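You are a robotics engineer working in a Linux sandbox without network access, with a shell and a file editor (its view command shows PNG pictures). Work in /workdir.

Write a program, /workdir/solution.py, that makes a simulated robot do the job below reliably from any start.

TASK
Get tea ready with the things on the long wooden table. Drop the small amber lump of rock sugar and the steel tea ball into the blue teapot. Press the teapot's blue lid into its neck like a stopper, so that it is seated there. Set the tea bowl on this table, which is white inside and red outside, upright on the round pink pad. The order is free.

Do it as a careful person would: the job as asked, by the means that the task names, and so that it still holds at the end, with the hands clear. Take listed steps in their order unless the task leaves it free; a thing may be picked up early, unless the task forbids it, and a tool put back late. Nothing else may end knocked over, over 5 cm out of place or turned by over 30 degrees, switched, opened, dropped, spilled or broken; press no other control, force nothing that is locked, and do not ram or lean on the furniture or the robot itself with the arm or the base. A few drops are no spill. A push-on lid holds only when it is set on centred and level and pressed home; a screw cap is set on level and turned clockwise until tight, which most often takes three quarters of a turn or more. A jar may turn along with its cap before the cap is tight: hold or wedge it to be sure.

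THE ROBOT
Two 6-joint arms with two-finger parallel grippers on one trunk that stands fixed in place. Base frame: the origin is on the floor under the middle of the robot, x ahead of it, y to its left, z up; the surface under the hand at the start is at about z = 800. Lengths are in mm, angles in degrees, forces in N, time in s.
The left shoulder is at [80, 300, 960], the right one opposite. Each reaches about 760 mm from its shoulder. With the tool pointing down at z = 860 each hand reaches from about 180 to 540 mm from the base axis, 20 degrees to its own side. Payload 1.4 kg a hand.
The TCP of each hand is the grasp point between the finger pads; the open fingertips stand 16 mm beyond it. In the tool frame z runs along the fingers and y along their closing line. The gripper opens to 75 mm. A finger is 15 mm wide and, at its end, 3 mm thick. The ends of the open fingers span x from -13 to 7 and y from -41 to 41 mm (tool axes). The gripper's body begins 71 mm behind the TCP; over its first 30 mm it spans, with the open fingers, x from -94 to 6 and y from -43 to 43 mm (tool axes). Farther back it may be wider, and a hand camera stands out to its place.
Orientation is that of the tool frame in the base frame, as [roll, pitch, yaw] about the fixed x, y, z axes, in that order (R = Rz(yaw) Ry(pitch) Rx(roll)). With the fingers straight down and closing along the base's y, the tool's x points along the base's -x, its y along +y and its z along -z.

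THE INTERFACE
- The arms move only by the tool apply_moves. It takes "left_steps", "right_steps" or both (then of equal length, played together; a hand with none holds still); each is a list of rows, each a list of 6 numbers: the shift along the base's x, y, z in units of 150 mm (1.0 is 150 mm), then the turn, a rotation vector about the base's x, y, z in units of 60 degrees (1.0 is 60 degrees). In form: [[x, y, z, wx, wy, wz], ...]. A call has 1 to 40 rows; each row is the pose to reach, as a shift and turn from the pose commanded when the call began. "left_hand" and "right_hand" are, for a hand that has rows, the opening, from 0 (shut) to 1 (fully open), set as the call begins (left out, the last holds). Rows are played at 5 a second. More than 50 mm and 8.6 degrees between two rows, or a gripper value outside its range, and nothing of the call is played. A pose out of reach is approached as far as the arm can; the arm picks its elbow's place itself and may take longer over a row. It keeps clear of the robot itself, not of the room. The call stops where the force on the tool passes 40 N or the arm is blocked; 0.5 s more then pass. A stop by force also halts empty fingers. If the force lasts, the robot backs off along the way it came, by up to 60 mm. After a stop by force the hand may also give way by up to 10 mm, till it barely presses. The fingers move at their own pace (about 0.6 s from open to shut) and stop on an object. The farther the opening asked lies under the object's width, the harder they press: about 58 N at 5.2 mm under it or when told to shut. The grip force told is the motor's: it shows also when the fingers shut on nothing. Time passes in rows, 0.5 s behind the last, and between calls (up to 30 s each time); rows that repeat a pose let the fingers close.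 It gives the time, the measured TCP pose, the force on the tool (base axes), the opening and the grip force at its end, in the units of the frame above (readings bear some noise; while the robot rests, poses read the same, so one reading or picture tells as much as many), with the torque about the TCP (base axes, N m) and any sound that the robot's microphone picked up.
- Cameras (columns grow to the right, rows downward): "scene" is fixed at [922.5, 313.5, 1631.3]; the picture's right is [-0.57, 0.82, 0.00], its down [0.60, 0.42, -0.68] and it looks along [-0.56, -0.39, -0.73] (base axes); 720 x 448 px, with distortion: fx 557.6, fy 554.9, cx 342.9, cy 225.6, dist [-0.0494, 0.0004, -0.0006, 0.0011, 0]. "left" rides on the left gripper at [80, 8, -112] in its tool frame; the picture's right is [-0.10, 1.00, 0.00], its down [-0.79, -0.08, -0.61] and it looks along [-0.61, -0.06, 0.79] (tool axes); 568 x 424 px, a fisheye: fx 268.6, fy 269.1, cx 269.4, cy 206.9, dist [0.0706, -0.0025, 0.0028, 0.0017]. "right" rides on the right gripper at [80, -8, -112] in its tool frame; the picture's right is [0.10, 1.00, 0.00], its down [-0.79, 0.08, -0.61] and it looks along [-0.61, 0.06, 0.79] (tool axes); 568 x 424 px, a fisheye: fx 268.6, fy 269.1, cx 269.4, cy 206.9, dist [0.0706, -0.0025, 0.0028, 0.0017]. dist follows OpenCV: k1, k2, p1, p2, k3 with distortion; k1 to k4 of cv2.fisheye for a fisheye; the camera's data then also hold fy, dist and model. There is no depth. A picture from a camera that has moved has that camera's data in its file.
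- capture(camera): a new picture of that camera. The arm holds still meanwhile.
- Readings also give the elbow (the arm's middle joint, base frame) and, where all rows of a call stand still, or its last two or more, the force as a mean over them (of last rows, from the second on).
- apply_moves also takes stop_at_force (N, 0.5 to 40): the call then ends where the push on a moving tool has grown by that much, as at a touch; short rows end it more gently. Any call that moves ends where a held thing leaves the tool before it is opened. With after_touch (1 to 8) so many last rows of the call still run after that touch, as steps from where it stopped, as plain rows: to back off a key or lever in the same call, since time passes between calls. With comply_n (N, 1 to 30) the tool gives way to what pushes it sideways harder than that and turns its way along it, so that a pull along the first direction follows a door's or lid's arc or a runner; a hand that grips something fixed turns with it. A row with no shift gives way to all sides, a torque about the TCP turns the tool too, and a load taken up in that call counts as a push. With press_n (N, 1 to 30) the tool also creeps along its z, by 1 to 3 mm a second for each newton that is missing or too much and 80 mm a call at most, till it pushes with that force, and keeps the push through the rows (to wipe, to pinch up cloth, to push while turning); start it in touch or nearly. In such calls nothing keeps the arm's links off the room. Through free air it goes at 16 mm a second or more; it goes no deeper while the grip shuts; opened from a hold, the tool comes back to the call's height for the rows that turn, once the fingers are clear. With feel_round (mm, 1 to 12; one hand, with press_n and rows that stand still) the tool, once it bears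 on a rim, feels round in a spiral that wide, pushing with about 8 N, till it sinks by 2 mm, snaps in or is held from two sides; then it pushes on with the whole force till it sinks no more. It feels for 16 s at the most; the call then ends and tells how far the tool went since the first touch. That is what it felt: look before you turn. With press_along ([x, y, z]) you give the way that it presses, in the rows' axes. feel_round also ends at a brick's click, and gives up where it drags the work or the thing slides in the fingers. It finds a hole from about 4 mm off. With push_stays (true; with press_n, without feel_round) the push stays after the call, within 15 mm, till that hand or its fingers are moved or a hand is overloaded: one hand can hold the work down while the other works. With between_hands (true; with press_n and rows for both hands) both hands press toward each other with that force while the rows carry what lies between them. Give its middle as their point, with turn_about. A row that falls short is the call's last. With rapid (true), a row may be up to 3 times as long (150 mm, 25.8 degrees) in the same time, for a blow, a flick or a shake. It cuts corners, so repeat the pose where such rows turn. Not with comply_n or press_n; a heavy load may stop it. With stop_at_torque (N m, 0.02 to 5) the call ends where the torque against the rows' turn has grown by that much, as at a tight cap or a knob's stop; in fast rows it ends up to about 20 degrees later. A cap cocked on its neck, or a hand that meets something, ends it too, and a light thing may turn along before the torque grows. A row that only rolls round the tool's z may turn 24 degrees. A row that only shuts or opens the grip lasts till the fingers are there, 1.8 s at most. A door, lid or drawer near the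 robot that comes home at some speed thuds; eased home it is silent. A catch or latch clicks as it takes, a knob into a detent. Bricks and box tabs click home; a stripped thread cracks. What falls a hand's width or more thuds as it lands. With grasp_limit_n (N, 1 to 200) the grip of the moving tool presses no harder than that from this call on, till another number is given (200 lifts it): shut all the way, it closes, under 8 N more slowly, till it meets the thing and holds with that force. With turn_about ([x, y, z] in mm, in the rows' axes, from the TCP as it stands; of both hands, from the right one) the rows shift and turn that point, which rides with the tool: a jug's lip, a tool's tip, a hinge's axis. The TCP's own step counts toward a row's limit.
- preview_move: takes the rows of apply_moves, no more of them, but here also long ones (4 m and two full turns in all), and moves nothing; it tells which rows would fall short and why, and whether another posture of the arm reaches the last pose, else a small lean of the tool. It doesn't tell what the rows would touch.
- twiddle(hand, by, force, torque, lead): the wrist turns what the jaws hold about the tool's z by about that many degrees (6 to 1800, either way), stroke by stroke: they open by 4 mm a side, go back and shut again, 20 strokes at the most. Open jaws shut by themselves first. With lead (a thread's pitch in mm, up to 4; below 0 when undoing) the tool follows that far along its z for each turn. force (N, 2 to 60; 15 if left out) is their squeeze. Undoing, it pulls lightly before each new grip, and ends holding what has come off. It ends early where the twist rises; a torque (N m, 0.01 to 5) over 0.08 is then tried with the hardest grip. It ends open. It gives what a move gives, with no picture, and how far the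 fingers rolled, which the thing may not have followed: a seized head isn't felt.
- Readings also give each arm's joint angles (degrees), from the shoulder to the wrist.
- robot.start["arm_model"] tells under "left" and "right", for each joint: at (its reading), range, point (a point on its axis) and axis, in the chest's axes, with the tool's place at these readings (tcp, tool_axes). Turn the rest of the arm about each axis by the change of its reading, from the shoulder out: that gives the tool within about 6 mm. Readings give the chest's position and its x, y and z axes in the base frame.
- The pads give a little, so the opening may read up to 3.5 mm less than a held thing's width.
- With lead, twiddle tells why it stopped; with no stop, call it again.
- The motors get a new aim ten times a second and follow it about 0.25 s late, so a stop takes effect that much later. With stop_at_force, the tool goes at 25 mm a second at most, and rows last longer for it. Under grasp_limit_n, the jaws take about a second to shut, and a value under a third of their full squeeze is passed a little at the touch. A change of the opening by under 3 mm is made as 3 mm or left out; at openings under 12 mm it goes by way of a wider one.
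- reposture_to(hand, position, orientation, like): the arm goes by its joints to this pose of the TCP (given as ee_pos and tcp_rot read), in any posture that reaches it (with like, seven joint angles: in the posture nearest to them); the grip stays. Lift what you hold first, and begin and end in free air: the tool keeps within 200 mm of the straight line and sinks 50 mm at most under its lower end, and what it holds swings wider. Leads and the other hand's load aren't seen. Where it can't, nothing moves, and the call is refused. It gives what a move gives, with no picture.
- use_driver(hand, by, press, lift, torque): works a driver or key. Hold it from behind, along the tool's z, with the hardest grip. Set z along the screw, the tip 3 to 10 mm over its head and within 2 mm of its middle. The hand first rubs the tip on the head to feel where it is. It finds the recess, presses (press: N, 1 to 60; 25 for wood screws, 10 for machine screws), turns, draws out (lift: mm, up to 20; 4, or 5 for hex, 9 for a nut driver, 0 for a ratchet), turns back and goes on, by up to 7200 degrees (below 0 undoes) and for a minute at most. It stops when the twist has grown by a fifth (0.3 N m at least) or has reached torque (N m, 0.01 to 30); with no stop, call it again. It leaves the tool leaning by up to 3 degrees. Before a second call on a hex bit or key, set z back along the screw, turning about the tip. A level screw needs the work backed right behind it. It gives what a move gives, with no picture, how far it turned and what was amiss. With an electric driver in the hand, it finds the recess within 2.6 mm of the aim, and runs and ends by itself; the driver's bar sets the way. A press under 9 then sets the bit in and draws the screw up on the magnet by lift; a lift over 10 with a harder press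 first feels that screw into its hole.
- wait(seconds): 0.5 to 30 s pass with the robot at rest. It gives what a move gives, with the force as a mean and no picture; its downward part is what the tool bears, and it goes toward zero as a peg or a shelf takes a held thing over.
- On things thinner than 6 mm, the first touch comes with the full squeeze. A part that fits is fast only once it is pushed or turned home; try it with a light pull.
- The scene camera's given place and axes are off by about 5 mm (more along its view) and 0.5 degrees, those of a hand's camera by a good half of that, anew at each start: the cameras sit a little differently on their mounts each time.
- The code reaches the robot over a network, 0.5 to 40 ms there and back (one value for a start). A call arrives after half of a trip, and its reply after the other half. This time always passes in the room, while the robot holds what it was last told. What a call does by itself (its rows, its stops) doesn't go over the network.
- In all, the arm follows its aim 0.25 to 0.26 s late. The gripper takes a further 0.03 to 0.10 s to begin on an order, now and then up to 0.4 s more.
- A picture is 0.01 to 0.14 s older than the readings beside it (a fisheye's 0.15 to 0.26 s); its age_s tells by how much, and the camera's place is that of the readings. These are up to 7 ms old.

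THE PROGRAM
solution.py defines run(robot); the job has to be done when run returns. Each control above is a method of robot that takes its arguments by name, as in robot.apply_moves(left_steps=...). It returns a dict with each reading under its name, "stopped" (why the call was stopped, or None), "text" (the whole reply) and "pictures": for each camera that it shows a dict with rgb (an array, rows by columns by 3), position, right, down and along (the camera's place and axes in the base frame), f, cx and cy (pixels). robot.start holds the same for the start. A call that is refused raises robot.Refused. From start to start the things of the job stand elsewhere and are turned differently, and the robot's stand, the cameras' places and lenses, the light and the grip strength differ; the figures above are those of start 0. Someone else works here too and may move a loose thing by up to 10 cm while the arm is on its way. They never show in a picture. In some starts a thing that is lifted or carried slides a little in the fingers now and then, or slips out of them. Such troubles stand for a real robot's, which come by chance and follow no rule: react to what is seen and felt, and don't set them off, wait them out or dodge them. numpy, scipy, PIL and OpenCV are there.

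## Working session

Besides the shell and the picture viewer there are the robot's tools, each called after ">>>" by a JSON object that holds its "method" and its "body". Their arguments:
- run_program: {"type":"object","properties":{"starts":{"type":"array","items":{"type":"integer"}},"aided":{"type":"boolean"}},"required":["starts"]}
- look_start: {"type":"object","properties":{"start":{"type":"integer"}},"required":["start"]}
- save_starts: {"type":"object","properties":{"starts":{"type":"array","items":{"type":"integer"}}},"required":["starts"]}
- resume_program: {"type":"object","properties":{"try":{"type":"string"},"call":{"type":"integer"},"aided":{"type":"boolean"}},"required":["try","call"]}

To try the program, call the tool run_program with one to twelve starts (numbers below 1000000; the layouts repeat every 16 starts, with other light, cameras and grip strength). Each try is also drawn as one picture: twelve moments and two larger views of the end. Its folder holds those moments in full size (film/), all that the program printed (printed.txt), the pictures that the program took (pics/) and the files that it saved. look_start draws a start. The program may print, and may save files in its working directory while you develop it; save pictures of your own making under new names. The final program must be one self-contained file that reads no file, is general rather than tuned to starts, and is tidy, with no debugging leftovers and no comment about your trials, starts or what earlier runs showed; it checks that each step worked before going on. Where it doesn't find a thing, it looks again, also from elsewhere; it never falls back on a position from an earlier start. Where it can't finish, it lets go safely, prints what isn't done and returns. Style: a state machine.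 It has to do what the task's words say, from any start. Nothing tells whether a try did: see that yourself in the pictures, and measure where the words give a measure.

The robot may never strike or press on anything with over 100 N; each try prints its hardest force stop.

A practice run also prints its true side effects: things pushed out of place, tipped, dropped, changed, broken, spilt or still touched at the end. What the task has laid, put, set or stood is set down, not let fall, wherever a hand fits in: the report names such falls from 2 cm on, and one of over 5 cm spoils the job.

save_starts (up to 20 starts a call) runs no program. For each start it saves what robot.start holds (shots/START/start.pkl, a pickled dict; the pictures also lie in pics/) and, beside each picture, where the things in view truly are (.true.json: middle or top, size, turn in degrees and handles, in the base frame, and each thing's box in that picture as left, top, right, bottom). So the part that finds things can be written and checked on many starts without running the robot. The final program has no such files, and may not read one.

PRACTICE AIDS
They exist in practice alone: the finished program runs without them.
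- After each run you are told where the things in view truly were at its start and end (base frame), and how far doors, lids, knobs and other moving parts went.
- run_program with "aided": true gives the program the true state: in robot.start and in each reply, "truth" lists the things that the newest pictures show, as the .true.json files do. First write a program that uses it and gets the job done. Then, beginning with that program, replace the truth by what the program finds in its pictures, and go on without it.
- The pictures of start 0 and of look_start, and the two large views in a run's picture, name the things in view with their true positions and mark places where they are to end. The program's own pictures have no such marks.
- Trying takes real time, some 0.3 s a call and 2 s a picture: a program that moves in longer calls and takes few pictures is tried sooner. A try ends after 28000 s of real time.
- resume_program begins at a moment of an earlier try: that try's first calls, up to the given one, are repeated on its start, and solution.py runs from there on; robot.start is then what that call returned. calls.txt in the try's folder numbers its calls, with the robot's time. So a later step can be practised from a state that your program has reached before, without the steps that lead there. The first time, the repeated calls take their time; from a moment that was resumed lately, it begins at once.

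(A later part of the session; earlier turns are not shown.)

View /workdir/pics/c.png

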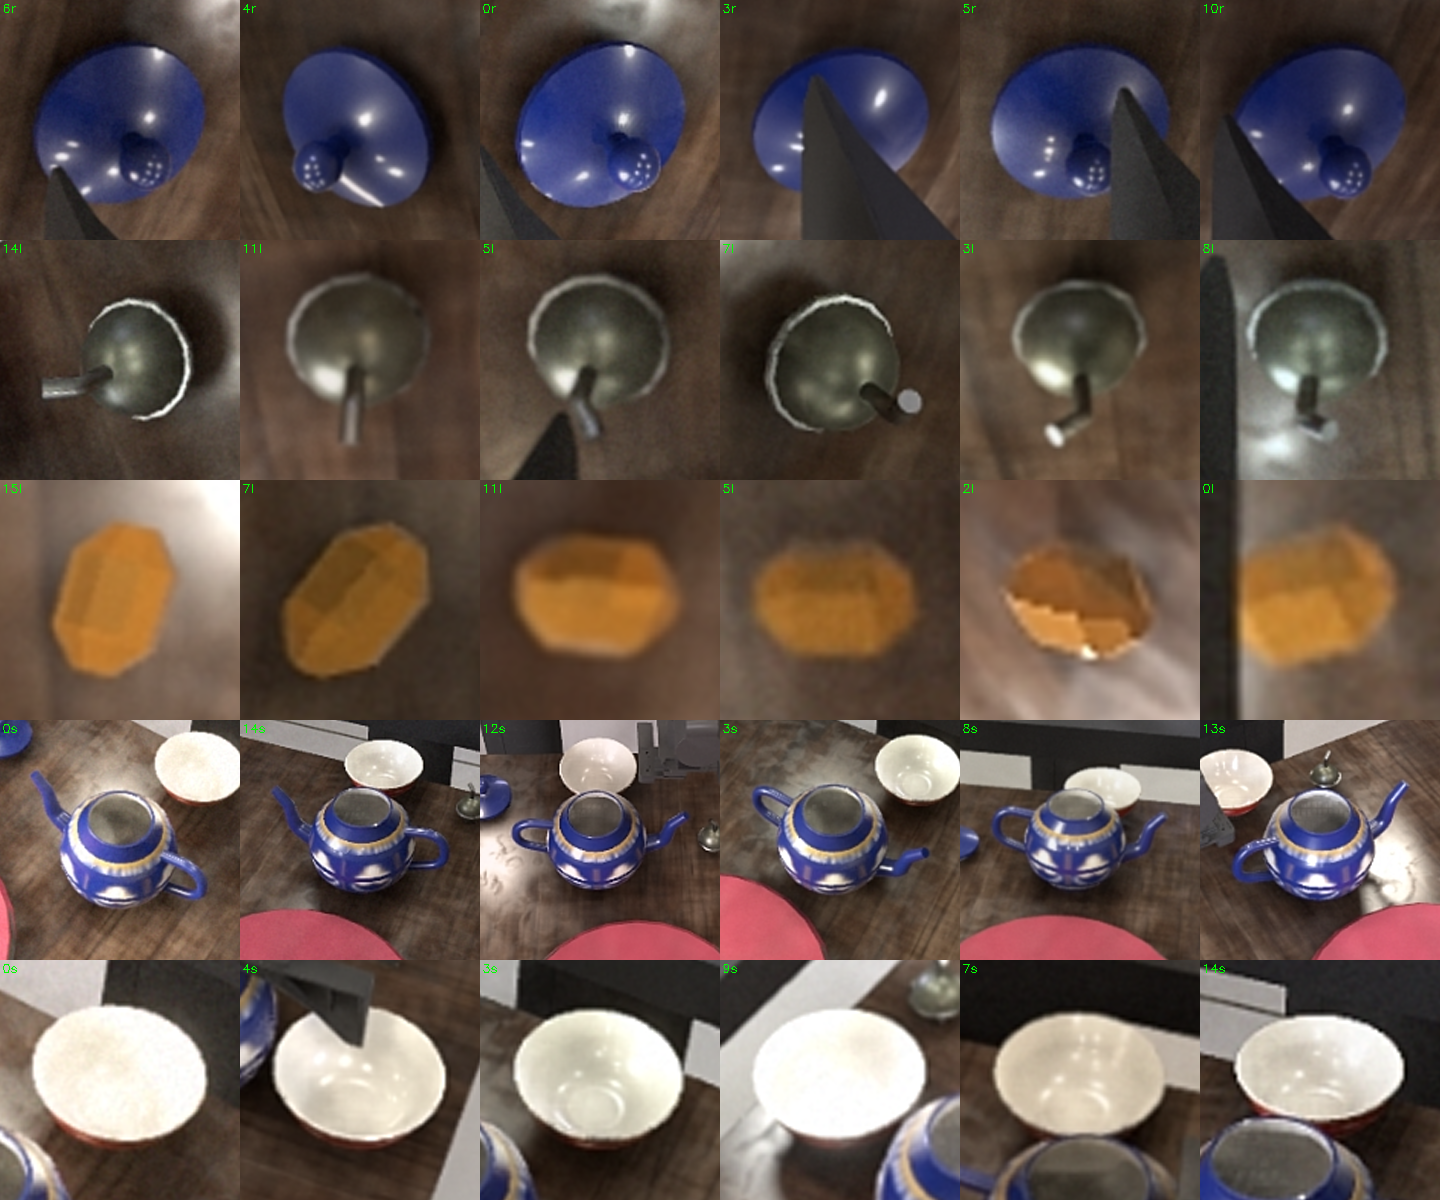

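```bash
mkdir -p /workdir/dev; cd /workdir; cat > dev/lib.py <<'E'
import numpy as np, cv2, pickle, json
from scipy.spatial.transform import Rotation as Rot
from scipy.optimize import least_squares
def rpy(a): return Rot.from_euler('xyz',a,degrees=True).as_matrix()
def rv(v): return Rot.from_rotvec(np.radians(v)).as_matrix()
def logr(R): return np.degrees(Rot.from_matrix(R).as_rotvec())
DOWN=np.array([[-1.,0,0],[0,1,0],[0,0,-1]])
J=[0,1,3,4,5,6]
class Kin:
    def __init__(s,start,side):
        m=start['arm_model'][side]
        C=np.array(start['chest axes']).T; c=np.array(start['chest position'])
        s.at=np.array(m['at'])[J]; s.rng=np.array(m['range'])[J]
        s.pt=np.array(m['point'])[J]@C.T+c; s.ax=np.array(m['axis'])[J]@C.T
        s.ax/=np.linalg.norm(s.ax,axis=1)[:,None]
        s.tcp=C@np.array(m['tcp'])+c; s.R0=Rot.from_matrix(C@np.array(m['tool_axes']).T).as_matrix()
    def chain(s,q):
        R=np.eye(3); t=np.zeros(3); P=[];A=[]
        for i in range(6):
            P.append(R@s.pt[i]+t); A.append(R@s.ax[i])
            Ri=cv2.Rodrigues(s.ax[i]*np.radians(q[i]-s.at[i]))[0]
            t=t+R@(s.pt[i]-Ri@s.pt[i]); R=R@Ri
        return R@s.tcp+t,R@s.R0,np.array(P),np.array(A)
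    def fk(s,q): return s.chain(q)[:2]
    def ik(s,p,R,q0=None,margin=2):
        q=np.array(s.at if q0 is None else q0,float)
        for it in range(60):
            pp,RR,P,A=s.chain(q)
            e=np.r_[p-pp,200*cv2.Rodrigues(R@RR.T)[0].ravel()]
            if np.linalg.norm(e)<0.05: break
            Jm=np.vstack([np.cross(A,pp-P).T,200*A.T])
            dq=np.degrees(np.linalg.solve(Jm.T@Jm+30*np.eye(6),Jm.T@e))
            dq*=min(1,20/np.abs(dq).max())
            q=np.clip(q+dq,s.rng[:,0]+margin,s.rng[:,1]-margin)
        return q,np.linalg.norm(e)
class Cam:
    def __init__(s,p):
        s.rgb=p.get('rgb'); s.pos=np.array(p['position'],float)
        s.R=Rot.from_matrix(np.array([p['right'],p['down'],p['along']],float).T).as_matrix()
        s.K=np.array([[p['f'],0,p['cx']],[0,p['fy'],p['cy']],[0,0,1.]]); s.D=np.array(p['dist'],float); s.fish=p['model']=='fisheye'
    def pc(s,X):
        X=np.atleast_2d(X)
        if s.fish:
            r=np.hypot(X[:,0],X[:,1])+1e-9; th=np.arctan2(r,X[:,2]); t2=th*th; k=s.D
            d=th*(1+t2*(k[0]+t2*(k[1]+t2*(k[2]+t2*k[3]))))/r
            x,y=X[:,0]*d,X[:,1]*d
        else:
            a,b=X[:,0]/X[:,2],X[:,1]/X[:,2]; r2=a*a+b*b; k1,k2,p1,p2,k3=s.D
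            g=1+r2*(k1+r2*(k2+r2*k3))
            x=a*g+2*p1*a*b+p2*(r2+2*a*a); y=b*g+p1*(r2+2*b*b)+2*p2*a*b
        return np.c_[s.K[0,0]*x+s.K[0,2],s.K[1,1]*y+s.K[1,2]]
    def proj(s,X): return s.pc((np.atleast_2d(X)-s.pos)@s.R)
    def rc(s,uv):
        uv=np.atleast_2d(uv).astype(float)
        if s.fish:
            x=(uv[:,0]-s.K[0,2])/s.K[0,0]; y=(uv[:,1]-s.K[1,2])/s.K[1,1]; d=np.hypot(x,y)+1e-9; th=d.copy(); k=s.D
            for _ in range(12):
                t2=th*th; th=d/(1+t2*(k[0]+t2*(k[1]+t2*(k[2]+t2*k[3]))))
            return np.c_[np.sin(th)*x/d,np.sin(th)*y/d,np.cos(th)]
        n=cv2.undistortPoints(uv[:,None],s.K,s.D)[:,0]; v=np.c_[n,np.ones(len(n))]
        return v/np.linalg.norm(v,axis=1)[:,None]
    def rays(s,uv): return s.rc(uv)@s.R.T
    def plane(s,uv,z):
        v=s.rays(uv); return s.pos+v*((z-s.pos[2])/v[:,2])[:,None]
def start(i): return pickle.load(open(f'/workdir/shots/{i}/start.pkl','rb'))
def truth(i):
    seen={}
    for c in ['scene','left','right']:
        for t in json.load(open(f'/workdir/shots/{i}/pics/000_{c}.true.json'))['things']: seen.setdefault(t['name'],t)
    return seen
def tool(az,lean,roll=0):
    "fingers leaning outward along azimuth az; roll about the fingers"
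    return rv([0,0,az])@rv([0,-lean,0])@rv([0,0,roll])@DOWN
E
cat > dev/reach.py <<'E'
from lib import *
for i in range(16):
    s=start(i); T=truth(i); out=[]
    for n,z in [('rock sugar lump',815),('filled tea ball',820),('teapot lid',845),('tea bowl',845),('teapot',950),('teapot',1010),('quilted pot pad',860)]:
        c=np.array(T[n]['centre']); c[2]=z; o=n.split()[-1]+':'
        for side in ['left','right']:
            k=Kin(s,side); d=c-k.pt[0]; az=np.degrees(np.arctan2(d[1],d[0])); best=None
            for lean in range(0,91,5):
                q,e=k.ik(c,tool(az,lean))
                if e<0.5 and q[2]>15: best=lean;break
            o+=f'{side[0]}{np.hypot(*d[:2]):.0f}/{best} '
        out.append(o)
    print(i,' | '.join(out))
E
cd dev; python3 reach.py
```

```text
0 lump:l440/0 r698/55  | ball:l340/0 r585/25  | lid:l598/30 r364/0  | bowl:l351/0 r458/0  | teapot:l497/15 r559/30  | teapot:l497/25 r559/35  | pad:l797/None r705/60 
1 lump:l500/5 r627/35  | ball:l384/0 r611/35  | lid:l760/80 r430/0  | bowl:l463/0 r360/0  | teapot:l594/40 r444/5  | teapot:l594/45 r444/15  | pad:l797/None r705/60 
2 lump:l441/0 r531/15  | ball:l321/0 r443/0  | lid:l904/None r532/15  | bowl:l472/0 r329/0  | teapot:l583/35 r445/10  | teapot:l583/40 r445/15  | pad:l853/None r685/55 
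3 lump:l534/15 r735/70  | ball:l417/0 r726/65  | lid:l650/45 r399/0  | bowl:l311/0 r453/0  | teapot:l462/10 r518/20  | teapot:l462/20 r518/30  | pad:l704/60 r691/55 
4 lump:l652/40 r684/50  | ball:l517/10 r432/0  | lid:l842/None r392/0  | bowl:l648/45 r333/0  | teapot:l720/70 r462/10  | teapot:l720/75 r462/20  | pad:l923/None r731/65 
5 lump:l418/0 r706/55  | ball:l341/0 r656/45  | lid:l679/50 r387/0  | bowl:l427/0 r308/0  | teapot:l450/10 r488/15  | teapot:l450/15 r488/25  | pad:l728/65 r672/50 
6 lump:l537/15 r839/None  | ball:l418/0 r748/75  | lid:l616/35 r351/0  | bowl:l289/0 r483/5  | teapot:l403/0 r588/35  | teapot:l403/10 r588/45  | pad:l683/50 r713/60 
7 lump:l326/0 r725/65  | ball:l332/0 r787/None  | lid:l597/30 r401/0  | bowl:l263/0 r499/10  | teapot:l376/0 r611/40  | teapot:l376/10 r611/50  | pad:l684/50 r714/60 
8 lump:l499/5 r764/85  | ball:l394/0 r690/55  | lid:l565/25 r429/0  | bowl:l340/0 r474/0  | teapot:l468/10 r556/30  | teapot:l468/20 r556/35  | pad:l713/60 r781/None 
9 lump:l423/0 r796/None  | ball:l230/0 r563/20  | lid:l626/35 r454/0  | bowl:l298/0 r456/0  | teapot:l428/5 r516/20  | teapot:l428/15 r516/30  | pad:l651/45 r766/85 
10 lump:l533/15 r894/None  | ball:l401/0 r831/None  | lid:l614/35 r383/0  | bowl:l304/0 r437/0  | teapot:l411/5 r574/35  | teapot:l411/10 r574/40  | pad:l704/60 r692/55 
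11 lump:l365/0 r784/None  | ball:l347/0 r687/50  | lid:l559/20 r445/0  | bowl:l303/0 r431/0  | teapot:l414/5 r535/25  | teapot:l414/10 r535/30  | pad:l704/60 r692/55 
12 lump:l497/5 r897/None  | ball:l439/0 r780/None  | lid:l457/0 r473/0  | bowl:l350/0 r585/30  | teapot:l474/10 r670/55  | teapot:l474/20 r670/60  | pad:l733/65 r905/None 
13 lump:l504/10 r580/25  | ball:l442/0 r394/0  | lid:l844/None r470/0  | bowl:l531/15 r291/0  | teapot:l596/40 r458/10  | teapot:l596/45 r458/20  | pad:l797/None r705/60 
14 lump:l572/25 r855/None  | ball:l292/0 r560/20  | lid:l622/35 r425/0  | bowl:l355/0 r436/0  | teapot:l476/15 r567/30  | teapot:l476/20 r567/40  | pad:l713/60 r782/None 
15 lump:l304/0 r725/65  | ball:l410/0 r775/None  | lid:l580/25 r415/0  | bowl:l270/0 r491/5  | teapot:l402/0 r555/30  | teapot:l402/10 r555/35  | pad:l683/50 r714/60 
```

```bash
cd /workdir; cat > dev/head.py <<'E'
import pickle as _pk, os as _os
class Rec:
    def __init__(s,robot):
        s.r=robot; s.log=[('start',{},robot.start)]; s.start=robot.start; s.Refused=robot.Refused; s.last=robot.start
    def __getattr__(s,n):
        f=getattr(s.r,n)
        def g(**k):
            o=f(**k); s.log.append((n,k,o))
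            return o
        return g
    def save(s): _pk.dump(s.log,open('log.pkl','wb'))
E
cat > dev/ex1.py <<'E'
def run(robot):
    rb=Rec(robot)
    try: go(rb)
    finally: rb.save()
def go(rb):
    st={'last':rb.start}
    cmd={s:(np.array(rb.start[s+'_ee_pos']),rpy(rb.start[s+'_tcp_rot'])) for s in ['left','right']}
    def move(side,p,R,**k):
        p0,R0=cmd[side]; d=np.array(p)-p0; w=logr(R@R0.T)
        n=int(max(2,np.ceil(np.linalg.norm(d)/25),np.ceil(np.linalg.norm(w)/6)))
        rows=[list(np.r_[d/150,w/60]*(i+1)/n) for i in range(n)]
        o=rb.apply_moves(**{side+'_steps':rows+[rows[-1]]*2},**k)
        cmd[side]=(np.array(p,float),R)
        print(side,np.round(p),'err',np.round(np.array(o[side+'_ee_pos'])-p,1),np.round(logr(rpy(o[side+'_tcp_rot'])@R.T),1),o[side+'_ft_force'],o['stopped'],list(o['pictures']),o['time'])
        return o
    o=move('left',[398,303,1000],DOWN); print(o['text'])
    o=move('right',[398,-303,1000],DOWN)
    o=rb.capture(camera='scene'); print(o['text'],o.keys())
    print(rb.preview_move(left_steps=[[3,0,0,0,0,0]])['text'])
    L=[([400,250,950],0,0,0),([430,220,900],0,0,0),([450,180,960],-20,0,0),([450,120,1000],-25,15,0),([480,70,1000],-28,25,0),([480,70,1000],-28,25,45),([480,70,1000],-28,25,-45),([400,60,1000],-30,0,0),([340,90,960],-30,0,0),([340,90,960],-30,0,80),([340,200,950],-30,0,-60),([550,200,950],-10,30,0),([600,150,960],-15,45,0),([400,300,1000],0,0,0)]
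    for p,a,l,r in L:
        move('left',p,tool(a,l,r)); rb.capture(camera='left'); rb.capture(camera='scene')
    L=[([400,-250,950],0,0,0),([420,-190,900],0,0,0),([440,-150,950],20,0,0),([450,-50,1000],30,20,0),([480,20,1000],35,35,0),([480,20,1000],35,35,45),([480,20,1000],35,35,-45),([360,-20,1000],40,0,0),([340,-190,960],30,0,80),([400,-190,950],30,0,-60),([550,-200,950],10,30,0),([650,-150,940],15,50,0),([650,-150,940],15,50,80),([400,-300,1000],0,0,0)]
    for p,a,l,r in L:
        move('right',p,tool(a,l,r)); rb.capture(camera='right'); rb.capture(camera='scene')
E
cat dev/lib.py dev/head.py dev/ex1.py > solution.py
```

```text
(no output)
```

>>> {"method": "run_program", "body": {"starts": [0], "aided": true}}

```text
start 0: the program ran to its end; ended at 81 s after 88 calls; force stops 0; side effects: none; picture: runs/002_start0/film.png
truly, at the start (base frame, mm): rock sugar lump middle [497.0, 245.0, 808.0], turned -77.0 degrees; teapot middle [492.0, 55.0, 858.0], turned -89.0 degrees; filled tea ball middle [381.0, 189.0, 832.0], turned 103.0 degrees; teapot lid middle [406.0, -188.0, 827.0], turned 71.0 degrees; tea bowl middle [327.0, 73.0, 827.0], turned 141.0 degrees; quilted pot pad middle [740.0, -115.0, 807.0]
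truly, at the end (base frame, mm): rock sugar lump middle [497.0, 245.0, 808.0], turned -77.0 degrees; teapot middle [492.0, 55.0, 858.0], turned -89.0 degrees; filled tea ball middle [381.0, 189.0, 832.0], turned 103.0 degrees; teapot lid middle [355.0, -210.0, 827.0], turned 72.0 degrees; tea bowl middle [327.0, 73.0, 827.0], turned 141.0 degrees; quilted pot pad middle [740.0, -115.0, 807.0]
-0.6 -0.1] [0.3, 0.5, 1.3] None [] 5.5
left [430 220 900] err [-3.9  2.1  3.4] [ 0.1 -0.  -0.1] [-5.4, 0.7, 0.3] None [] 7.0
left [450 180 960] err [0.  0.7 1.1] [-0.1 -0.4  0.7] [-6.6, 2.8, -2.4] None [] 8.8
left [ 450  120 1000] err [-1.3  0.1 -5. ] [ 0.3  0.8 -0. ] [4.9, -2.4, 2.0] None [] 10.4
left [ 480   70 1000] err [-0.3  2.1  2.9] [-0.2 -0.1 -0. ] [-1.9, 2.2, 0.2] None [] 12.0
left [ 480   70 1000] err [ 0.4 -1.1 -4.8] [ 0.6  0.5 -0.5] [4.9, -2.0, 2.7] None [] 14.6
left [ 480   70 1000] err [ 0.3  0.4 -5.2] [0.1 0.9 0.5] [3.5, -2.2, 0.6] None [] 18.6
left [ 400   60 1000] err [34.3  5.  -2.3] [ -1.3 -11.2 -18.5] [3.0, -2.1, 1.8] None [] 20.4
left [340  90 960] err [34.4  6.8 -3.9] [ -1.2 -10.7 -18.5] [3.0, -3.2, 1.1] None [] 22.2
left [340  90 960] err [31.7  3.4  0.6] [ 10.6  -3.2 -18.8] [-4.9, 2.5, -1.0] None [] 25.9
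left [340 200 950] err [35.9  4.  -1.6] [-10.2  -4.6 -18.1] [2.0, -0.5, 1.0] None [] 31.7
left [550 200 950] err [30.8  3.3  0.7] [ 11.  -12.3 -14.3] [-3.8, 1.2, -0.3] None [] 35.7
left [600 150 960] err [32.6  6.5  6.9] [ 12.6 -14.3  -9.2] [0.2, -0.3, 1.2] None [] 37.3
left [ 400  300 1000] err [32.6  3.8 -7.5] [  4.2  -9.5 -18.3] [-1.1, 0.0, -1.7] None [] 40.5
right [ 400 -250  950] err [-0.5 -2.3  6.2] [-0.1 -0.4 -0.1] [-0.4, -0.9, 1.1] None [] 42.1
right [ 420 -190  900] err [-1.9 -1.8  3.1] [ 0.   0.2 -0.1] [-4.2, -2.5, -1.0] None [] 43.9
right [ 440 -150  950] err [ 1.7 -1.6  3.1] [ 0.3 -0.6 -0.5] [-1.3, -1.0, 0.3] None [] 45.6
right [ 450  -50 1000] err [-0.9  0.5 -7.4] [-0.3  1.   0. ] [3.7, 2.7, 2.1] None [] 47.6
right [ 480   20 1000] err [-0.8 -0.5 -4.2] [-0.3  0.8 -0.1] [1.5, 0.2, 0.9] None [] 49.4
right [ 480   20 1000] err [ 0.5 -1.4 -7.4] [-0.4  1.  -0.2] [5.4, 3.6, 1.1] None [] 52.0
right [ 480   20 1000] err [-1.1  0.9 -7.6] [-0.8  0.8  0.4] [5.6, 4.3, 1.0] None [] 56.2
right [ 360  -20 1000] err [48.2 19.6  3.7] [ 12.7  -8.2 -15.5] [1.4, 0.9, 0.9] None [] 58.4
right [ 340 -190  960] err [36.3 13.7 -5. ] [  8.5   7.8 -15.1] [4.0, 2.4, 1.7] None [] 61.8
right [ 400 -190  950] err [35.  13.2  0.6] [ -1.7 -11.4 -14.7] [-5.9, -1.6, -2.2] None [] 67.5
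right [ 550 -200  950] err [33.7 12.   0.4] [ 12.3  -8.4 -11.4] [-5.7, -0.4, -1.2] None [] 70.3
right [ 650 -150  940] err [35.2 10.1  2.4] [16.4 -6.7 -7.1] [-5.0, -0.5, -0.1] None [] 72.3
right [ 650 -150  940] err [36.8 10.   4.8] [18.2  6.2 -1.4] [-5.8, -1.4, -1.3] None [] 76.1
right [ 400 -300 1000] err [40.  12.9 -4.5] [  3.7 -10.5 -14.6] [5.4, -0.3, 0.9] None [] 80.7
```

```bash
cd /workdir; ls runs/002_start0 runs/002_start0/pics | head -30; head -50 runs/002_start0/printed.txt; head -20 runs/002_start0/calls.txt; python3 -c "
import pickle
L=pickle.load(open('runs/002_start0/log.pkl','rb'))
for i,(n,k,o) in enumerate(L):
    if i in (23,26): print(i,n,k,o['text'],o.keys())
print(L[6][2].keys(), L[6][2]['truth'], {k:v for k,v in L[6][2]['pictures']['left'].items() if k!='rgb'})
"
```

```text
runs/002_start0:
calls.txt
film
film.png
log.pkl
pics
printed.txt
solution.py

runs/002_start0/pics:
000_left.json
000_left.png
000_right.json
000_right.png
000_scene.json
000_scene.png
003_scene.json
003_scene.png
006_left.json
006_left.png
007_scene.json
007_scene.png
009_left.json
009_left.png
010_scene.json
010_scene.png
012_left.json
012_left.png
013_scene.json
013_scene.png
left [ 398  303 1000] err [-0.1  0.1 -2.3] [ 0.3  0.1 -0. ] [-3.0, 0.7, -0.7] None [] 2.0
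time: 2.0
left_ee_pos: [397.9, 303.1, 997.7]
left_tcp_rot: [179.7, -0.1, -180.0]
left_ft_force: [-3.0, 0.7, -0.7]
left_mean force: [-3.99, 0.45, -2.54]
left_torque: [0.03, -0.07, 0.0]
left_finger_gap: 74.9
left_finger_force: 0.0
left_joint angles: [-0.3, 25.4, 0.0, 69.4, 85.4, 90.3, -0.3]
left_elbow: [193.0, 300.9, 1198.1]
right_ee_pos: [398.6, -303.3, 884.7]
right_tcp_rot: [-179.6, 0.4, 179.9]
right_ft_force: [0.3, 0.6, -0.5]
right_mean force: [-0.05, 0.05, -0.2]
right_torque: [0.01, 0.01, 0.02]
right_finger_gap: 74.9
right_finger_force: 0.0
right_joint angles: [-0.3, 26.7, 0.0, 93.3, 59.6, 90.4, -0.2]
right_elbow: [199.1, -301.0, 1196.1]
left joints allow a turn about the tool's z of: [120.0, -120.0]
chest position: [0.1, 0.2, 959.9]
chest axes: [[1.0, 0.0, 0.0], [0.0, 1.0, 0.0], [0.0, 0.0, 1.0]]
right [ 398 -303 1000] err [-0.7 -1.1  1.1] [-0.3 -0.3 -0.2] [-4.2, 0.9, -2.3] None [] 3.9
taken dict_keys(['stopped', 'text', 'taken', 'truth', 'pictures'])
left hand would fall short: row 1 (row 1: joint 4 at its end (1 is at the shoulder); short by 432.0 mm and 0.0 degrees; no clear posture reaches the last pose from here)
left [400 250 950] err [1.4 1.  3.7] [ 0.1 -0.6 -0.1] [0.3, 0.5, 1.3] None [] 5.5
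left [430 220 900] err [-3.9  2.1  3.4] [ 0.1 -0.  -0.1] [-5.4, 0.7, 0.3] None [] 7.0
left [450 180 960] err [0.  0.7 1.1] [-0.1 -0.4  0.7] [-6.6, 2.8, -2.4] None [] 8.8
left [ 450  120 1000] err [-1.3  0.1 -5. ] [ 0.3  0.8 -0. ] [4.9, -2.4, 2.0] None [] 10.4
left [ 480   70 1000] err [-0.3  2.1  2.9] [-0.2 -0.1 -0. ] [-1.9, 2.2, 0.2] None [] 12.0
left [ 480   70 1000] err [ 0.4 -1.1 -4.8] [ 0.6  0.5 -0.5] [4.9, -2.0, 2.7] None [] 14.6
left [ 480   70 1000] err [ 0.3  0.4 -5.2] [0.1 0.9 0.5] [3.5, -2.2, 0.6] None [] 18.6
left [ 400   60 1000] err [34.3  5.  -2.3] [ -1.3 -11.2 -18.5] [3.0, -2.1, 1.8] None [] 20.4
left [340  90 960] err [34.4  6.8 -3.9] [ -1.2 -10.7 -18.5] [3.0, -3.2, 1.1] None [] 22.2
left [340  90 960] err [31.7  3.4  0.6] [ 10.6  -3.2 -18.8] [-4.9, 2.5, -1.0] None [] 25.9
left [340 200 950] err [35.9  4.  -1.6] [-10.2  -4.6 -18.1] [2.0, -0.5, 1.0] None [] 31.7
left [550 200 950] err [30.8  3.3  0.7] [ 11.  -12.3 -14.3] [-3.8, 1.2, -0.3] None [] 35.7
left [600 150 960] err [32.6  6.5  6.9] [ 12.6 -14.3  -9.2] [0.2, -0.3, 1.2] None [] 37.3
left [ 400  300 1000] err [32.6  3.8 -7.5] [  4.2  -9.5 -18.3] [-1.1, 0.0, -1.7] None [] 40.5
right [ 400 -250  950] err [-0.5 -2.3  6.2] [-0.1 -0.4 -0.1] [-0.4, -0.9, 1.1] None [] 42.1
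right [ 420 -190  900] err [-1.9 -1.8  3.1] [ 0.   0.2 -0.1] [-4.2, -2.5, -1.0] None [] 43.9
right [ 440 -150  950] err [ 1.7 -1.6  3.1] [ 0.3 -0.6 -0.5] [-1.3, -1.0, 0.3] None [] 45.6
right [ 450  -50 1000] err [-0.9  0.5 -7.4] [-0.3  1.   0. ] [3.7, 2.7, 2.1] None [] 47.6
right [ 480   20 1000] err [-0.8 -0.5 -4.2] [-0.3  0.8 -0.1] [1.5, 0.2, 0.9] None [] 49.4
right [ 480   20 1000] err [ 0.5 -1.4 -7.4] [-0.4  1.  -0.2] [5.4, 3.6, 1.1] None [] 52.0
right [ 480   20 1000] err [-1.1  0.9 -7.6] [-0.8  0.8  0.4] [5.6, 4.3, 1.0] None [] 56.2
right [ 360  -20 1000] err [48.2 19.6  3.7] [ 12.7  -8.2 -15.5] [1.4, 0.9, 0.9] None [] 58.4
right [ 340 -190  960] err [36.3 13.7 -5. ] [  8.5   7.8 -15.1] [4.0, 2.4, 1.7] None [] 61.8
right [ 400 -190  950] err [35.  13.2  0.6] [ -1.7 -11.4 -14.7] [-5.9, -1.6, -2.2] None [] 67.5
1 2.0 s apply_moves
2 3.9 s apply_moves
3 3.9 s capture
4 3.9 s preview_move
5 5.5 s apply_moves
6 5.5 s capture
7 5.5 s capture
8 7.0 s apply_moves
9 7.0 s capture
10 7.1 s capture
11 8.8 s apply_moves
12 8.8 s capture
13 8.9 s capture
14 10.4 s apply_moves
15 10.4 s capture
16 10.4 s capture
17 12.0 s apply_moves
18 12.0 s capture
19 12.0 s capture
20 14.6 s apply_moves
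23 apply_moves {'left_steps': [[np.float64(0.0), np.float64(0.0), np.float64(0.0), np.float64(0.03731497769021745), np.float64(-0.01984072558012628), np.float64(-0.09063077870366501)], [np.float64(0.0), np.float64(0.0), np.float64(0.0), np.float64(0.0746299553804349), np.float64(-0.03968145116025256), np.float64(-0.18126155740733002)], [np.float64(0.0), np.float64(0.0), np.float64(0.0), np.float64(0.11194493307065236), np.float64(-0.05952217674037884), np.float64(-0.271892336110995)], [np.float64(0.0), np.float64(0.0), np.float64(0.0), np.float64(0.1492599107608698), np.float64(-0.07936290232050512), np.float64(-0.36252311481466004)], [np.float64(0.0), np.float64(0.0), np.float64(0.0), np.float64(0.18657488845108727), np.float64(-0.0992036279006314), np.float64(-0.4531538935183251)], [np.float64(0.0), np.float64(0.0), np.float64(0.0), np.float64(0.2238898661413047), np.float64(-0.11904435348075768), np.float64(-0.54378467222199)], [np.float64(0.0), np.float64(0.0), np.float64(0.0), np.float64(0.26120484383152215), np.float64(-0.13888507906088396), np.float64(-0.634415450925655)], [np.float64(0.0), np.float64(0.0), np.float64(0.0), np.float64(0.2985198215217396), np.float64(-0.15872580464101024), np.float64(-0.7250462296293201)], [np.float64(0.0), np.float64(0.0), np.float64(0.0), np.float64(0.3358347992119571), np.float64(-0.1785665302211365), np.float64(-0.8156770083329851)], [np.float64(0.0), np.float64(0.0), np.float64(0.0), np.float64(0.37314977690217455), np.float64(-0.1984072558012628), np.float64(-0.9063077870366502)], [np.float64(0.0), np.float64(0.0), np.float64(0.0), np.float64(0.410464754592392), np.float64(-0.21824798138138907), np.float64(-0.996938565740315)], [np.float64(0.0), np.float64(0.0), np.float64(0.0), np.float64(0.4477797322826094), np.float64(-0.23808870696151535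), np.float64(-1.08756934444398)], [np.float64(0.0), np.float64(0.0), np.float64(0.0), np.float64(0.48509470997282694), np.float64(-0.25792943254164163), np.float64(-1.1782001231476449)], [np.float64(0.0), np.float64(0.0), np.float64(0.0), np.float64(0.5224096876630443), np.float64(-0.2777701581217679), np.float64(-1.26883090185131)], [np.float64(0.0), np.float64(0.0), np.float64(0.0), np.float64(0.5597246653532618), np.float64(-0.2976108837018942), np.float64(-1.359461680554975)], [np.float64(0.0), np.float64(0.0), np.float64(0.0), np.float64(0.5597246653532618), np.float64(-0.2976108837018942), np.float64(-1.359461680554975)], [np.float64(0.0), np.float64(0.0), np.float64(0.0), np.float64(0.5597246653532618), np.float64(-0.2976108837018942), np.float64(-1.359461680554975)]]} time: 18.6
left_ee_pos: [480.3, 70.4, 994.8]
left_tcp_rot: [162.7, 17.1, 105.0]
left_ft_force: [3.5, -2.2, 0.6]
left_mean force: [5.24, -2.61, 2.01]
left_torque: [-0.04, 0.02, 0.04]
left_finger_gap: 74.9
left_finger_force: 0.1
left_joint angles: [32.6, 32.7, 0.0, 60.8, 62.4, 91.7, -40.1]
left_elbow: [196.8, 211.9, 1182.1]
right_ee_pos: [397.7, -304.1, 1001.3]
right_tcp_rot: [-179.7, 0.3, 179.8]
right_ft_force: [-3.1, 0.5, -2.3]
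right_mean force: [-3.66, 0.01, -1.65]
right_torque: [-0.02, 0.02, 0.0]
right_finger_gap: 74.9
right_finger_force: 0.1
right_joint angles: [-0.5, 25.1, 0.0, 68.9, 85.6, 90.3, -0.3]
right_elbow: [191.9, -301.0, 1198.9]
left joints allow a turn about the tool's z of: [70.0, -160.0]
chest position: [0.1, 0.2, 959.9]
chest axes: [[1.0, 0.0, 0.0], [0.0, 1.0, 0.0], [0.0, 0.0, 1.0]] dict_keys(['stopped', 'text', 'time', 'left_ee_pos', 'left_tcp_rot', 'left_ft_force', 'left_mean force', 'left_torque', 'left_finger_gap', 'left_finger_force', 'left_joint angles', 'left_elbow', 'right_ee_pos', 'right_tcp_rot', 'right_ft_force', 'right_mean force', 'right_torque', 'right_finger_gap', 'right_finger_force', 'right_joint angles', 'right_elbow', "left joints allow a turn about the tool's z of", 'chest position', 'chest axes', 'truth', 'pictures'])
26 apply_moves {'left_steps': [[np.float64(-0.05925925925925926), np.float64(-0.007407407407407408), np.float64(0.0), np.float64(0.005364293195328279), np.float64(0.047081797124620337), np.float64(0.07833826445623823)], [np.float64(-0.11851851851851852), np.float64(-0.014814814814814815), np.float64(0.0), np.float64(0.010728586390656557), np.float64(0.09416359424924067), np.float64(0.15667652891247646)], [np.float64(-0.17777777777777778), np.float64(-0.022222222222222223), np.float64(0.0), np.float64(0.016092879585984834), np.float64(0.14124539137386102), np.float64(0.23501479336871473)], [np.float64(-0.23703703703703705), np.float64(-0.02962962962962963), np.float64(0.0), np.float64(0.021457172781313115), np.float64(0.18832718849848135), np.float64(0.31335305782495293)], [np.float64(-0.2962962962962963), np.float64(-0.037037037037037035), np.float64(0.0), np.float64(0.026821465976641395), np.float64(0.23540898562310167), np.float64(0.39169132228119113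)], [np.float64(-0.35555555555555557), np.float64(-0.044444444444444446), np.float64(0.0), np.float64(0.03218575917196967), np.float64(0.28249078274772205), np.float64(0.47002958673742945)], [np.float64(-0.4148148148148148), np.float64(-0.05185185185185185), np.float64(0.0), np.float64(0.03755005236729795), np.float64(0.3295725798723424), np.float64(0.5483678511936677)], [np.float64(-0.4740740740740741), np.float64(-0.05925925925925926), np.float64(0.0), np.float64(0.04291434556262623), np.float64(0.3766543769969627), np.float64(0.6267061156499059)], [np.float64(-0.5333333333333333), np.float64(-0.06666666666666667), np.float64(0.0), np.float64(0.04827863875795451), np.float64(0.42373617412158304), np.float64(0.7050443801061441)], [np.float64(-0.5333333333333333), np.float64(-0.06666666666666667), np.float64(0.0), np.float64(0.04827863875795451), np.float64(0.42373617412158304), np.float64(0.7050443801061441)], [np.float64(-0.5333333333333333), np.float64(-0.06666666666666667), np.float64(0.0), np.float64(0.04827863875795451), np.float64(0.42373617412158304), np.float64(0.7050443801061441)]]} time: 20.4
left_ee_pos: [434.3, 65.0, 997.7]
left_tcp_rot: [173.9, 9.4, 130.9]
left_ft_force: [3.0, -2.1, 1.8]
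left_torque: [0.01, 0.02, -0.04]
left_finger_gap: 74.9
left_finger_force: 0.0
left_joint angles: [34.9, 44.3, 0.0, 38.0, 87.0, 93.7, -14.0]
left_elbow: [227.8, 182.9, 1149.1]
left hand out of reach, approached as far as the arm can: row 6 (row 6: joint 4 at its end (1 is at the shoulder); short by 7.0 mm and 5.0 degrees)
right_ee_pos: [397.7, -304.2, 1001.3]
right_tcp_rot: [-179.7, 0.3, 179.8]
right_ft_force: [-4.4, -0.9, -1.4]
right_torque: [-0.05, -0.04, -0.03]
right_finger_gap: 74.9
right_finger_force: 0.2
right_joint angles: [-0.5, 25.1, 0.0, 68.9, 85.6, 90.3, -0.3]
right_elbow: [191.9, -301.0, 1198.9]
left joints allow a turn about the tool's z of: [100.0, -130.0]
chest position: [0.1, 0.2, 959.9]
chest axes: [[1.0, 0.0, 0.0], [0.0, 1.0, 0.0], [0.0, 0.0, 1.0]] dict_keys(['stopped', 'text', 'time', 'left_ee_pos', 'left_tcp_rot', 'left_ft_force', 'left_torque', 'left_finger_gap', 'left_finger_force', 'left_joint angles', 'left_elbow', 'left hand out of reach, approached as far as the arm can', 'right_ee_pos', 'right_tcp_rot', 'right_ft_force', 'right_torque', 'right_finger_gap', 'right_finger_force', 'right_joint angles', 'right_elbow', "left joints allow a turn about the tool's z of", 'chest position', 'chest axes', 'truth', 'pictures'])
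dict_keys(['stopped', 'text', 'taken', 'truth', 'pictures']) [{'name': 'rock sugar lump', 'centre': [497.0, 245.0, 808.0], 'size': [26.0, 19.0, 16.0], 'yaw': -77.0, 'tilt': 0, 'foot_top_z': [800.0, 816.0]}, {'name': 'teapot', 'centre': [492.0, 55.0, 858.0], 'size': [239.0, 131.0, 116.0], 'yaw': -89.0, 'tilt': 0, 'foot_top_z': [800.0, 916.0]}, {'name': 'filled tea ball', 'centre': [381.0, 189.0, 832.0], 'size': [40.0, 40.0, 64.0], 'yaw': 103.0, 'tilt': 0, 'foot_top_z': [800.0, 864.0]}, {'name': 'teapot lid', 'centre': [406.0, -188.0, 827.0], 'size': [82.0, 82.0, 54.0], 'yaw': 71.0, 'tilt': 0, 'foot_top_z': [800.0, 854.0]}, {'name': 'tea bowl', 'centre': [327.0, 73.0, 827.0], 'size': [114.0, 108.0, 53.0], 'yaw': 141.0, 'tilt': 0, 'foot_top_z': [800.0, 853.0]}, {'name': 'quilted pot pad', 'centre': [740.0, -115.0, 807.0], 'corners': [[572.0, -93.0, 808.0], [697.0, -276.0, 808.0], [908.0, -137.0, 808.0], [783.0, 46.0, 808.0]], 'top_z': 816.0}] {'position': array([ 320.4,  258.7, 1064.5]), 'right': array([0.0976, 0.9953, 0.0026]), 'down': array([ 0.7799, -0.0782,  0.6209]), 'along': array([ 0.6182, -0.0586, -0.7838]), 'f': 268.6, 'cx': 269.4, 'cy': 206.9, 'fy': 269.1, 'dist': array([ 0.0706, -0.0025,  0.0028,  0.0017]), 'model': 'fisheye', 'age_s': 0.204}
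```

View /workdir/runs/002_start0/film.png

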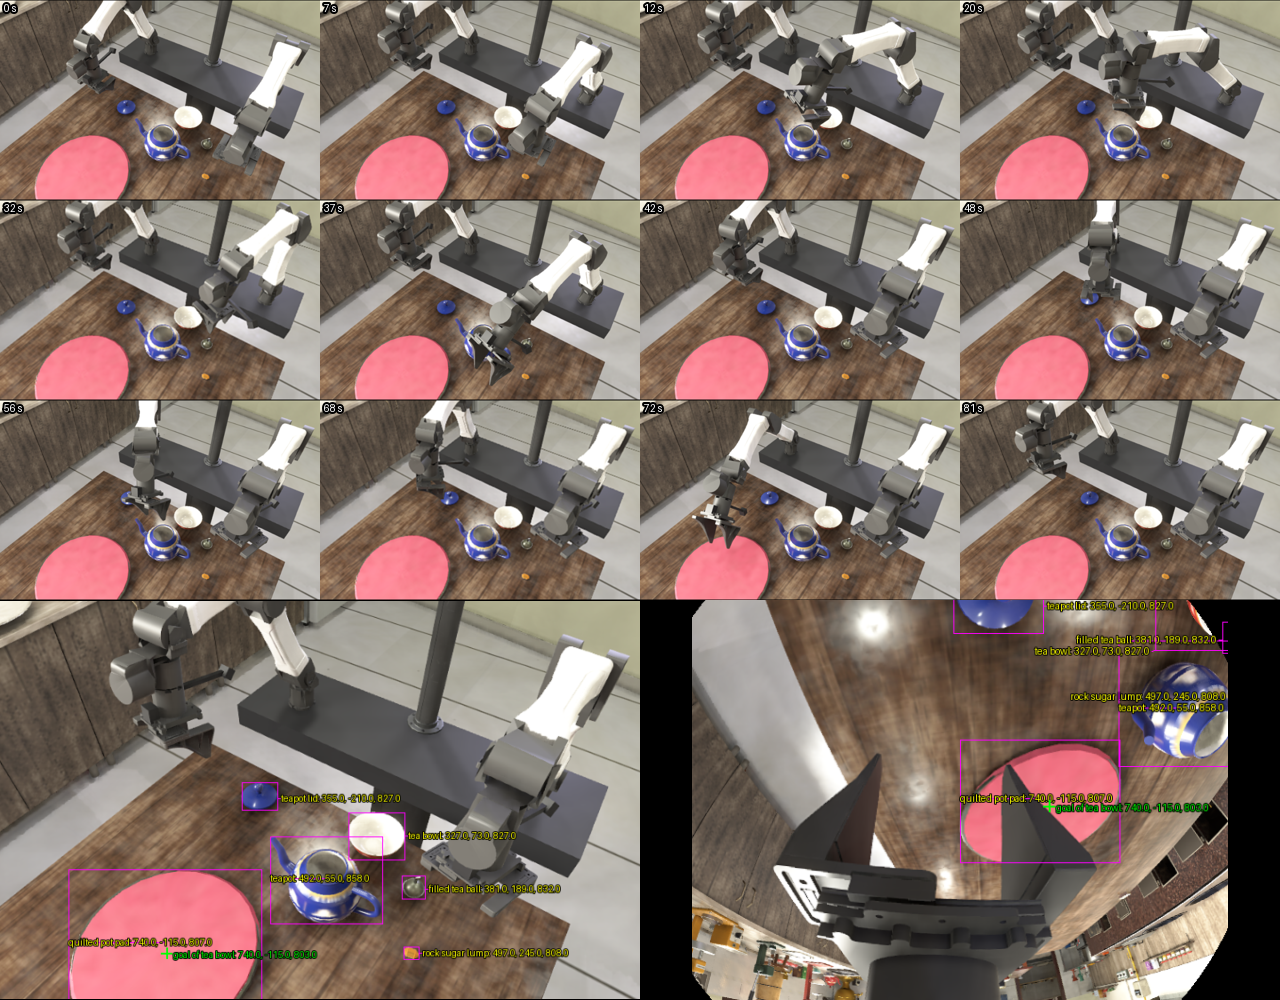

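```bash
cd /workdir; cat > dev/mont.py <<'E'
import sys,cv2,glob,numpy as np
def montage(ims,out,cols=3,w=480,labels=None):
    L=[]
    for i,im in enumerate(ims):
        if isinstance(im,str): lab=im.split('/')[-1][:-4]; im=cv2.imread(im)
        else: lab=''
        if labels: lab=str(labels[i])
        h=int(w*ims_h(ims)); o=np.zeros((h,w,3),np.uint8); s=min(w/im.shape[1],h/im.shape[0])
        r=cv2.resize(im,None,fx=s,fy=s,interpolation=cv2.INTER_AREA if s<1 else cv2.INTER_CUBIC)[:h,:w]; o[:r.shape[0],:r.shape[1]]=r
        cv2.putText(o,lab,(2,12),0,0.45,(0,255,0)); L.append(o)
    while len(L)%cols: L.append(np.zeros_like(L[0]))
    cv2.imwrite(out,np.vstack([np.hstack(L[i:i+cols]) for i in range(0,len(L),cols)]))
def ims_h(ims):
    im=cv2.imread(ims[0]) if isinstance(ims[0],str) else ims[0]
    return im.shape[0]/im.shape[1]
if __name__=='__main__':
    montage(sys.argv[3:],'/workdir/pics/m.png',int(sys.argv[1]),int(sys.argv[2]))
E
cd runs/002_start0/pics; python3 /workdir/dev/mont.py 3 500 009_left.png 012_left.png 015_left.png 018_left.png 021_left.png 030_left.png 051_right.png 057_right.png 081_right.png
```

```text
[ WARN:0@0.257] global loadsave.cpp:275 findDecoder imread_('051_right.png'): can't open/read file: check file path/integrity
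Traceback (most recent call last):
  File "/workdir/dev/mont.py", line 17, in <module>
    montage(sys.argv[3:],'/workdir/pics/m.png',int(sys.argv[1]),int(sys.argv[2]))
    ~~~~~~~^^^^^^^^^^^^^^^^^^^^^^^^^^^^^^^^^^^^^^^^^^^^^^^^^^^^^^^^^^^^^^^^^^^^^^
  File "/workdir/dev/mont.py", line 8, in montage
    h=int(w*ims_h(ims)); o=np.zeros((h,w,3),np.uint8); s=min(w/im.shape[1],h/im.shape[0])
                                                               ^^^^^^^^
AttributeError: 'NoneType' object has no attribute 'shape'
```

View /workdir/pics/m.png

```text
The path /workdir/pics/m.png does not exist. Please provide a valid path.
```

```bash
cd /workdir/runs/002_start0/pics; ls *right.png | tr '\n' ' '; python3 /workdir/dev/mont.py 3 500 009_left.png 012_left.png 015_left.png 018_left.png 021_left.png 030_left.png 051_right.png 057_right.png 081_right.png 2>/dev/null || python3 /workdir/dev/mont.py 3 500 009_left.png 012_left.png 015_left.png 018_left.png 021_left.png 030_left.png $(ls *right.png | sed -n '3p;6p;12p')
```

```text
000_right.png 049_right.png 052_right.png 055_right.png 058_right.png 061_right.png 064_right.png 067_right.png 070_right.png 073_right.png 077_right.png 080_right.png 083_right.png 086_right.png 089_right.png 
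```

View /workdir/pics/m.png

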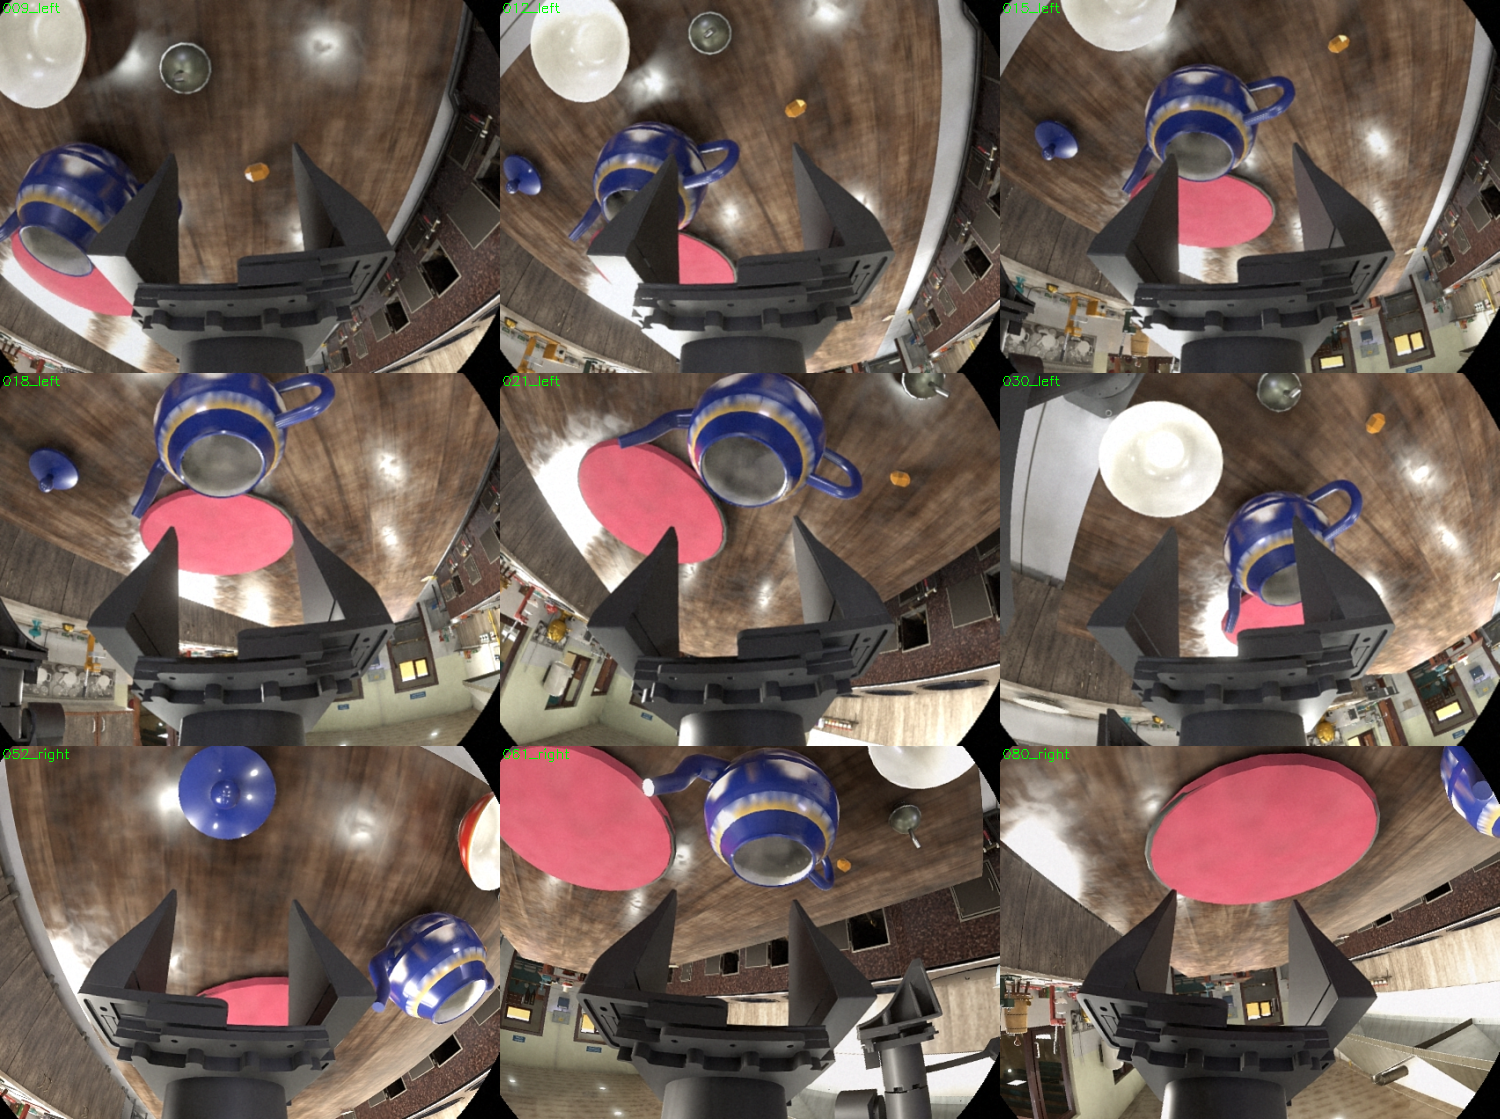

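```bash
cd /workdir/dev; cat > ortho.py <<'E'
from lib import *
from mont import montage
def ortho(c,x0,x1,y0,y1,res=1.0,z=800,img=None):
    xs=np.arange(x1,x0,-res); ys=np.arange(y1,y0,-res)
    X,Y=np.meshgrid(xs,ys,indexing='ij'); P=np.c_[X.ravel(),Y.ravel(),np.full(X.size,z)]
    uv=c.proj(P).reshape(*X.shape,2).astype(np.float32)
    return cv2.remap(c.rgb if img is None else img,uv[...,0],uv[...,1],cv2.INTER_CUBIC)
if __name__=='__main__':
    L=pickle.load(open('../runs/002_start0/log.pkl','rb'))
    ims=[]
    for i,c in [(3,'scene'),(6,'left'),(9,'left'),(15,'left'),(49,'right'),(55,'right')]:
        o=ortho(Cam(L[i][2]['pictures'][c]),220,720,-350,400,1.0)
        for t in truth(0).values(): cv2.circle(o,(int(400-t['centre'][1]),int(720-t['centre'][0])),3,(0,255,0),1)
        ims.append(o[...,::-1])
    montage(ims,'../pics/m.png',2,750)
E
python3 ortho.py
```

```text
Traceback (most recent call last):
  File "/workdir/dev/ortho.py", line 12, in <module>
    o=ortho(Cam(L[i][2]['pictures'][c]),220,720,-350,400,1.0)
                ~~~~~~~~~~~~~~~~~~~^^^
KeyError: 'right'
```

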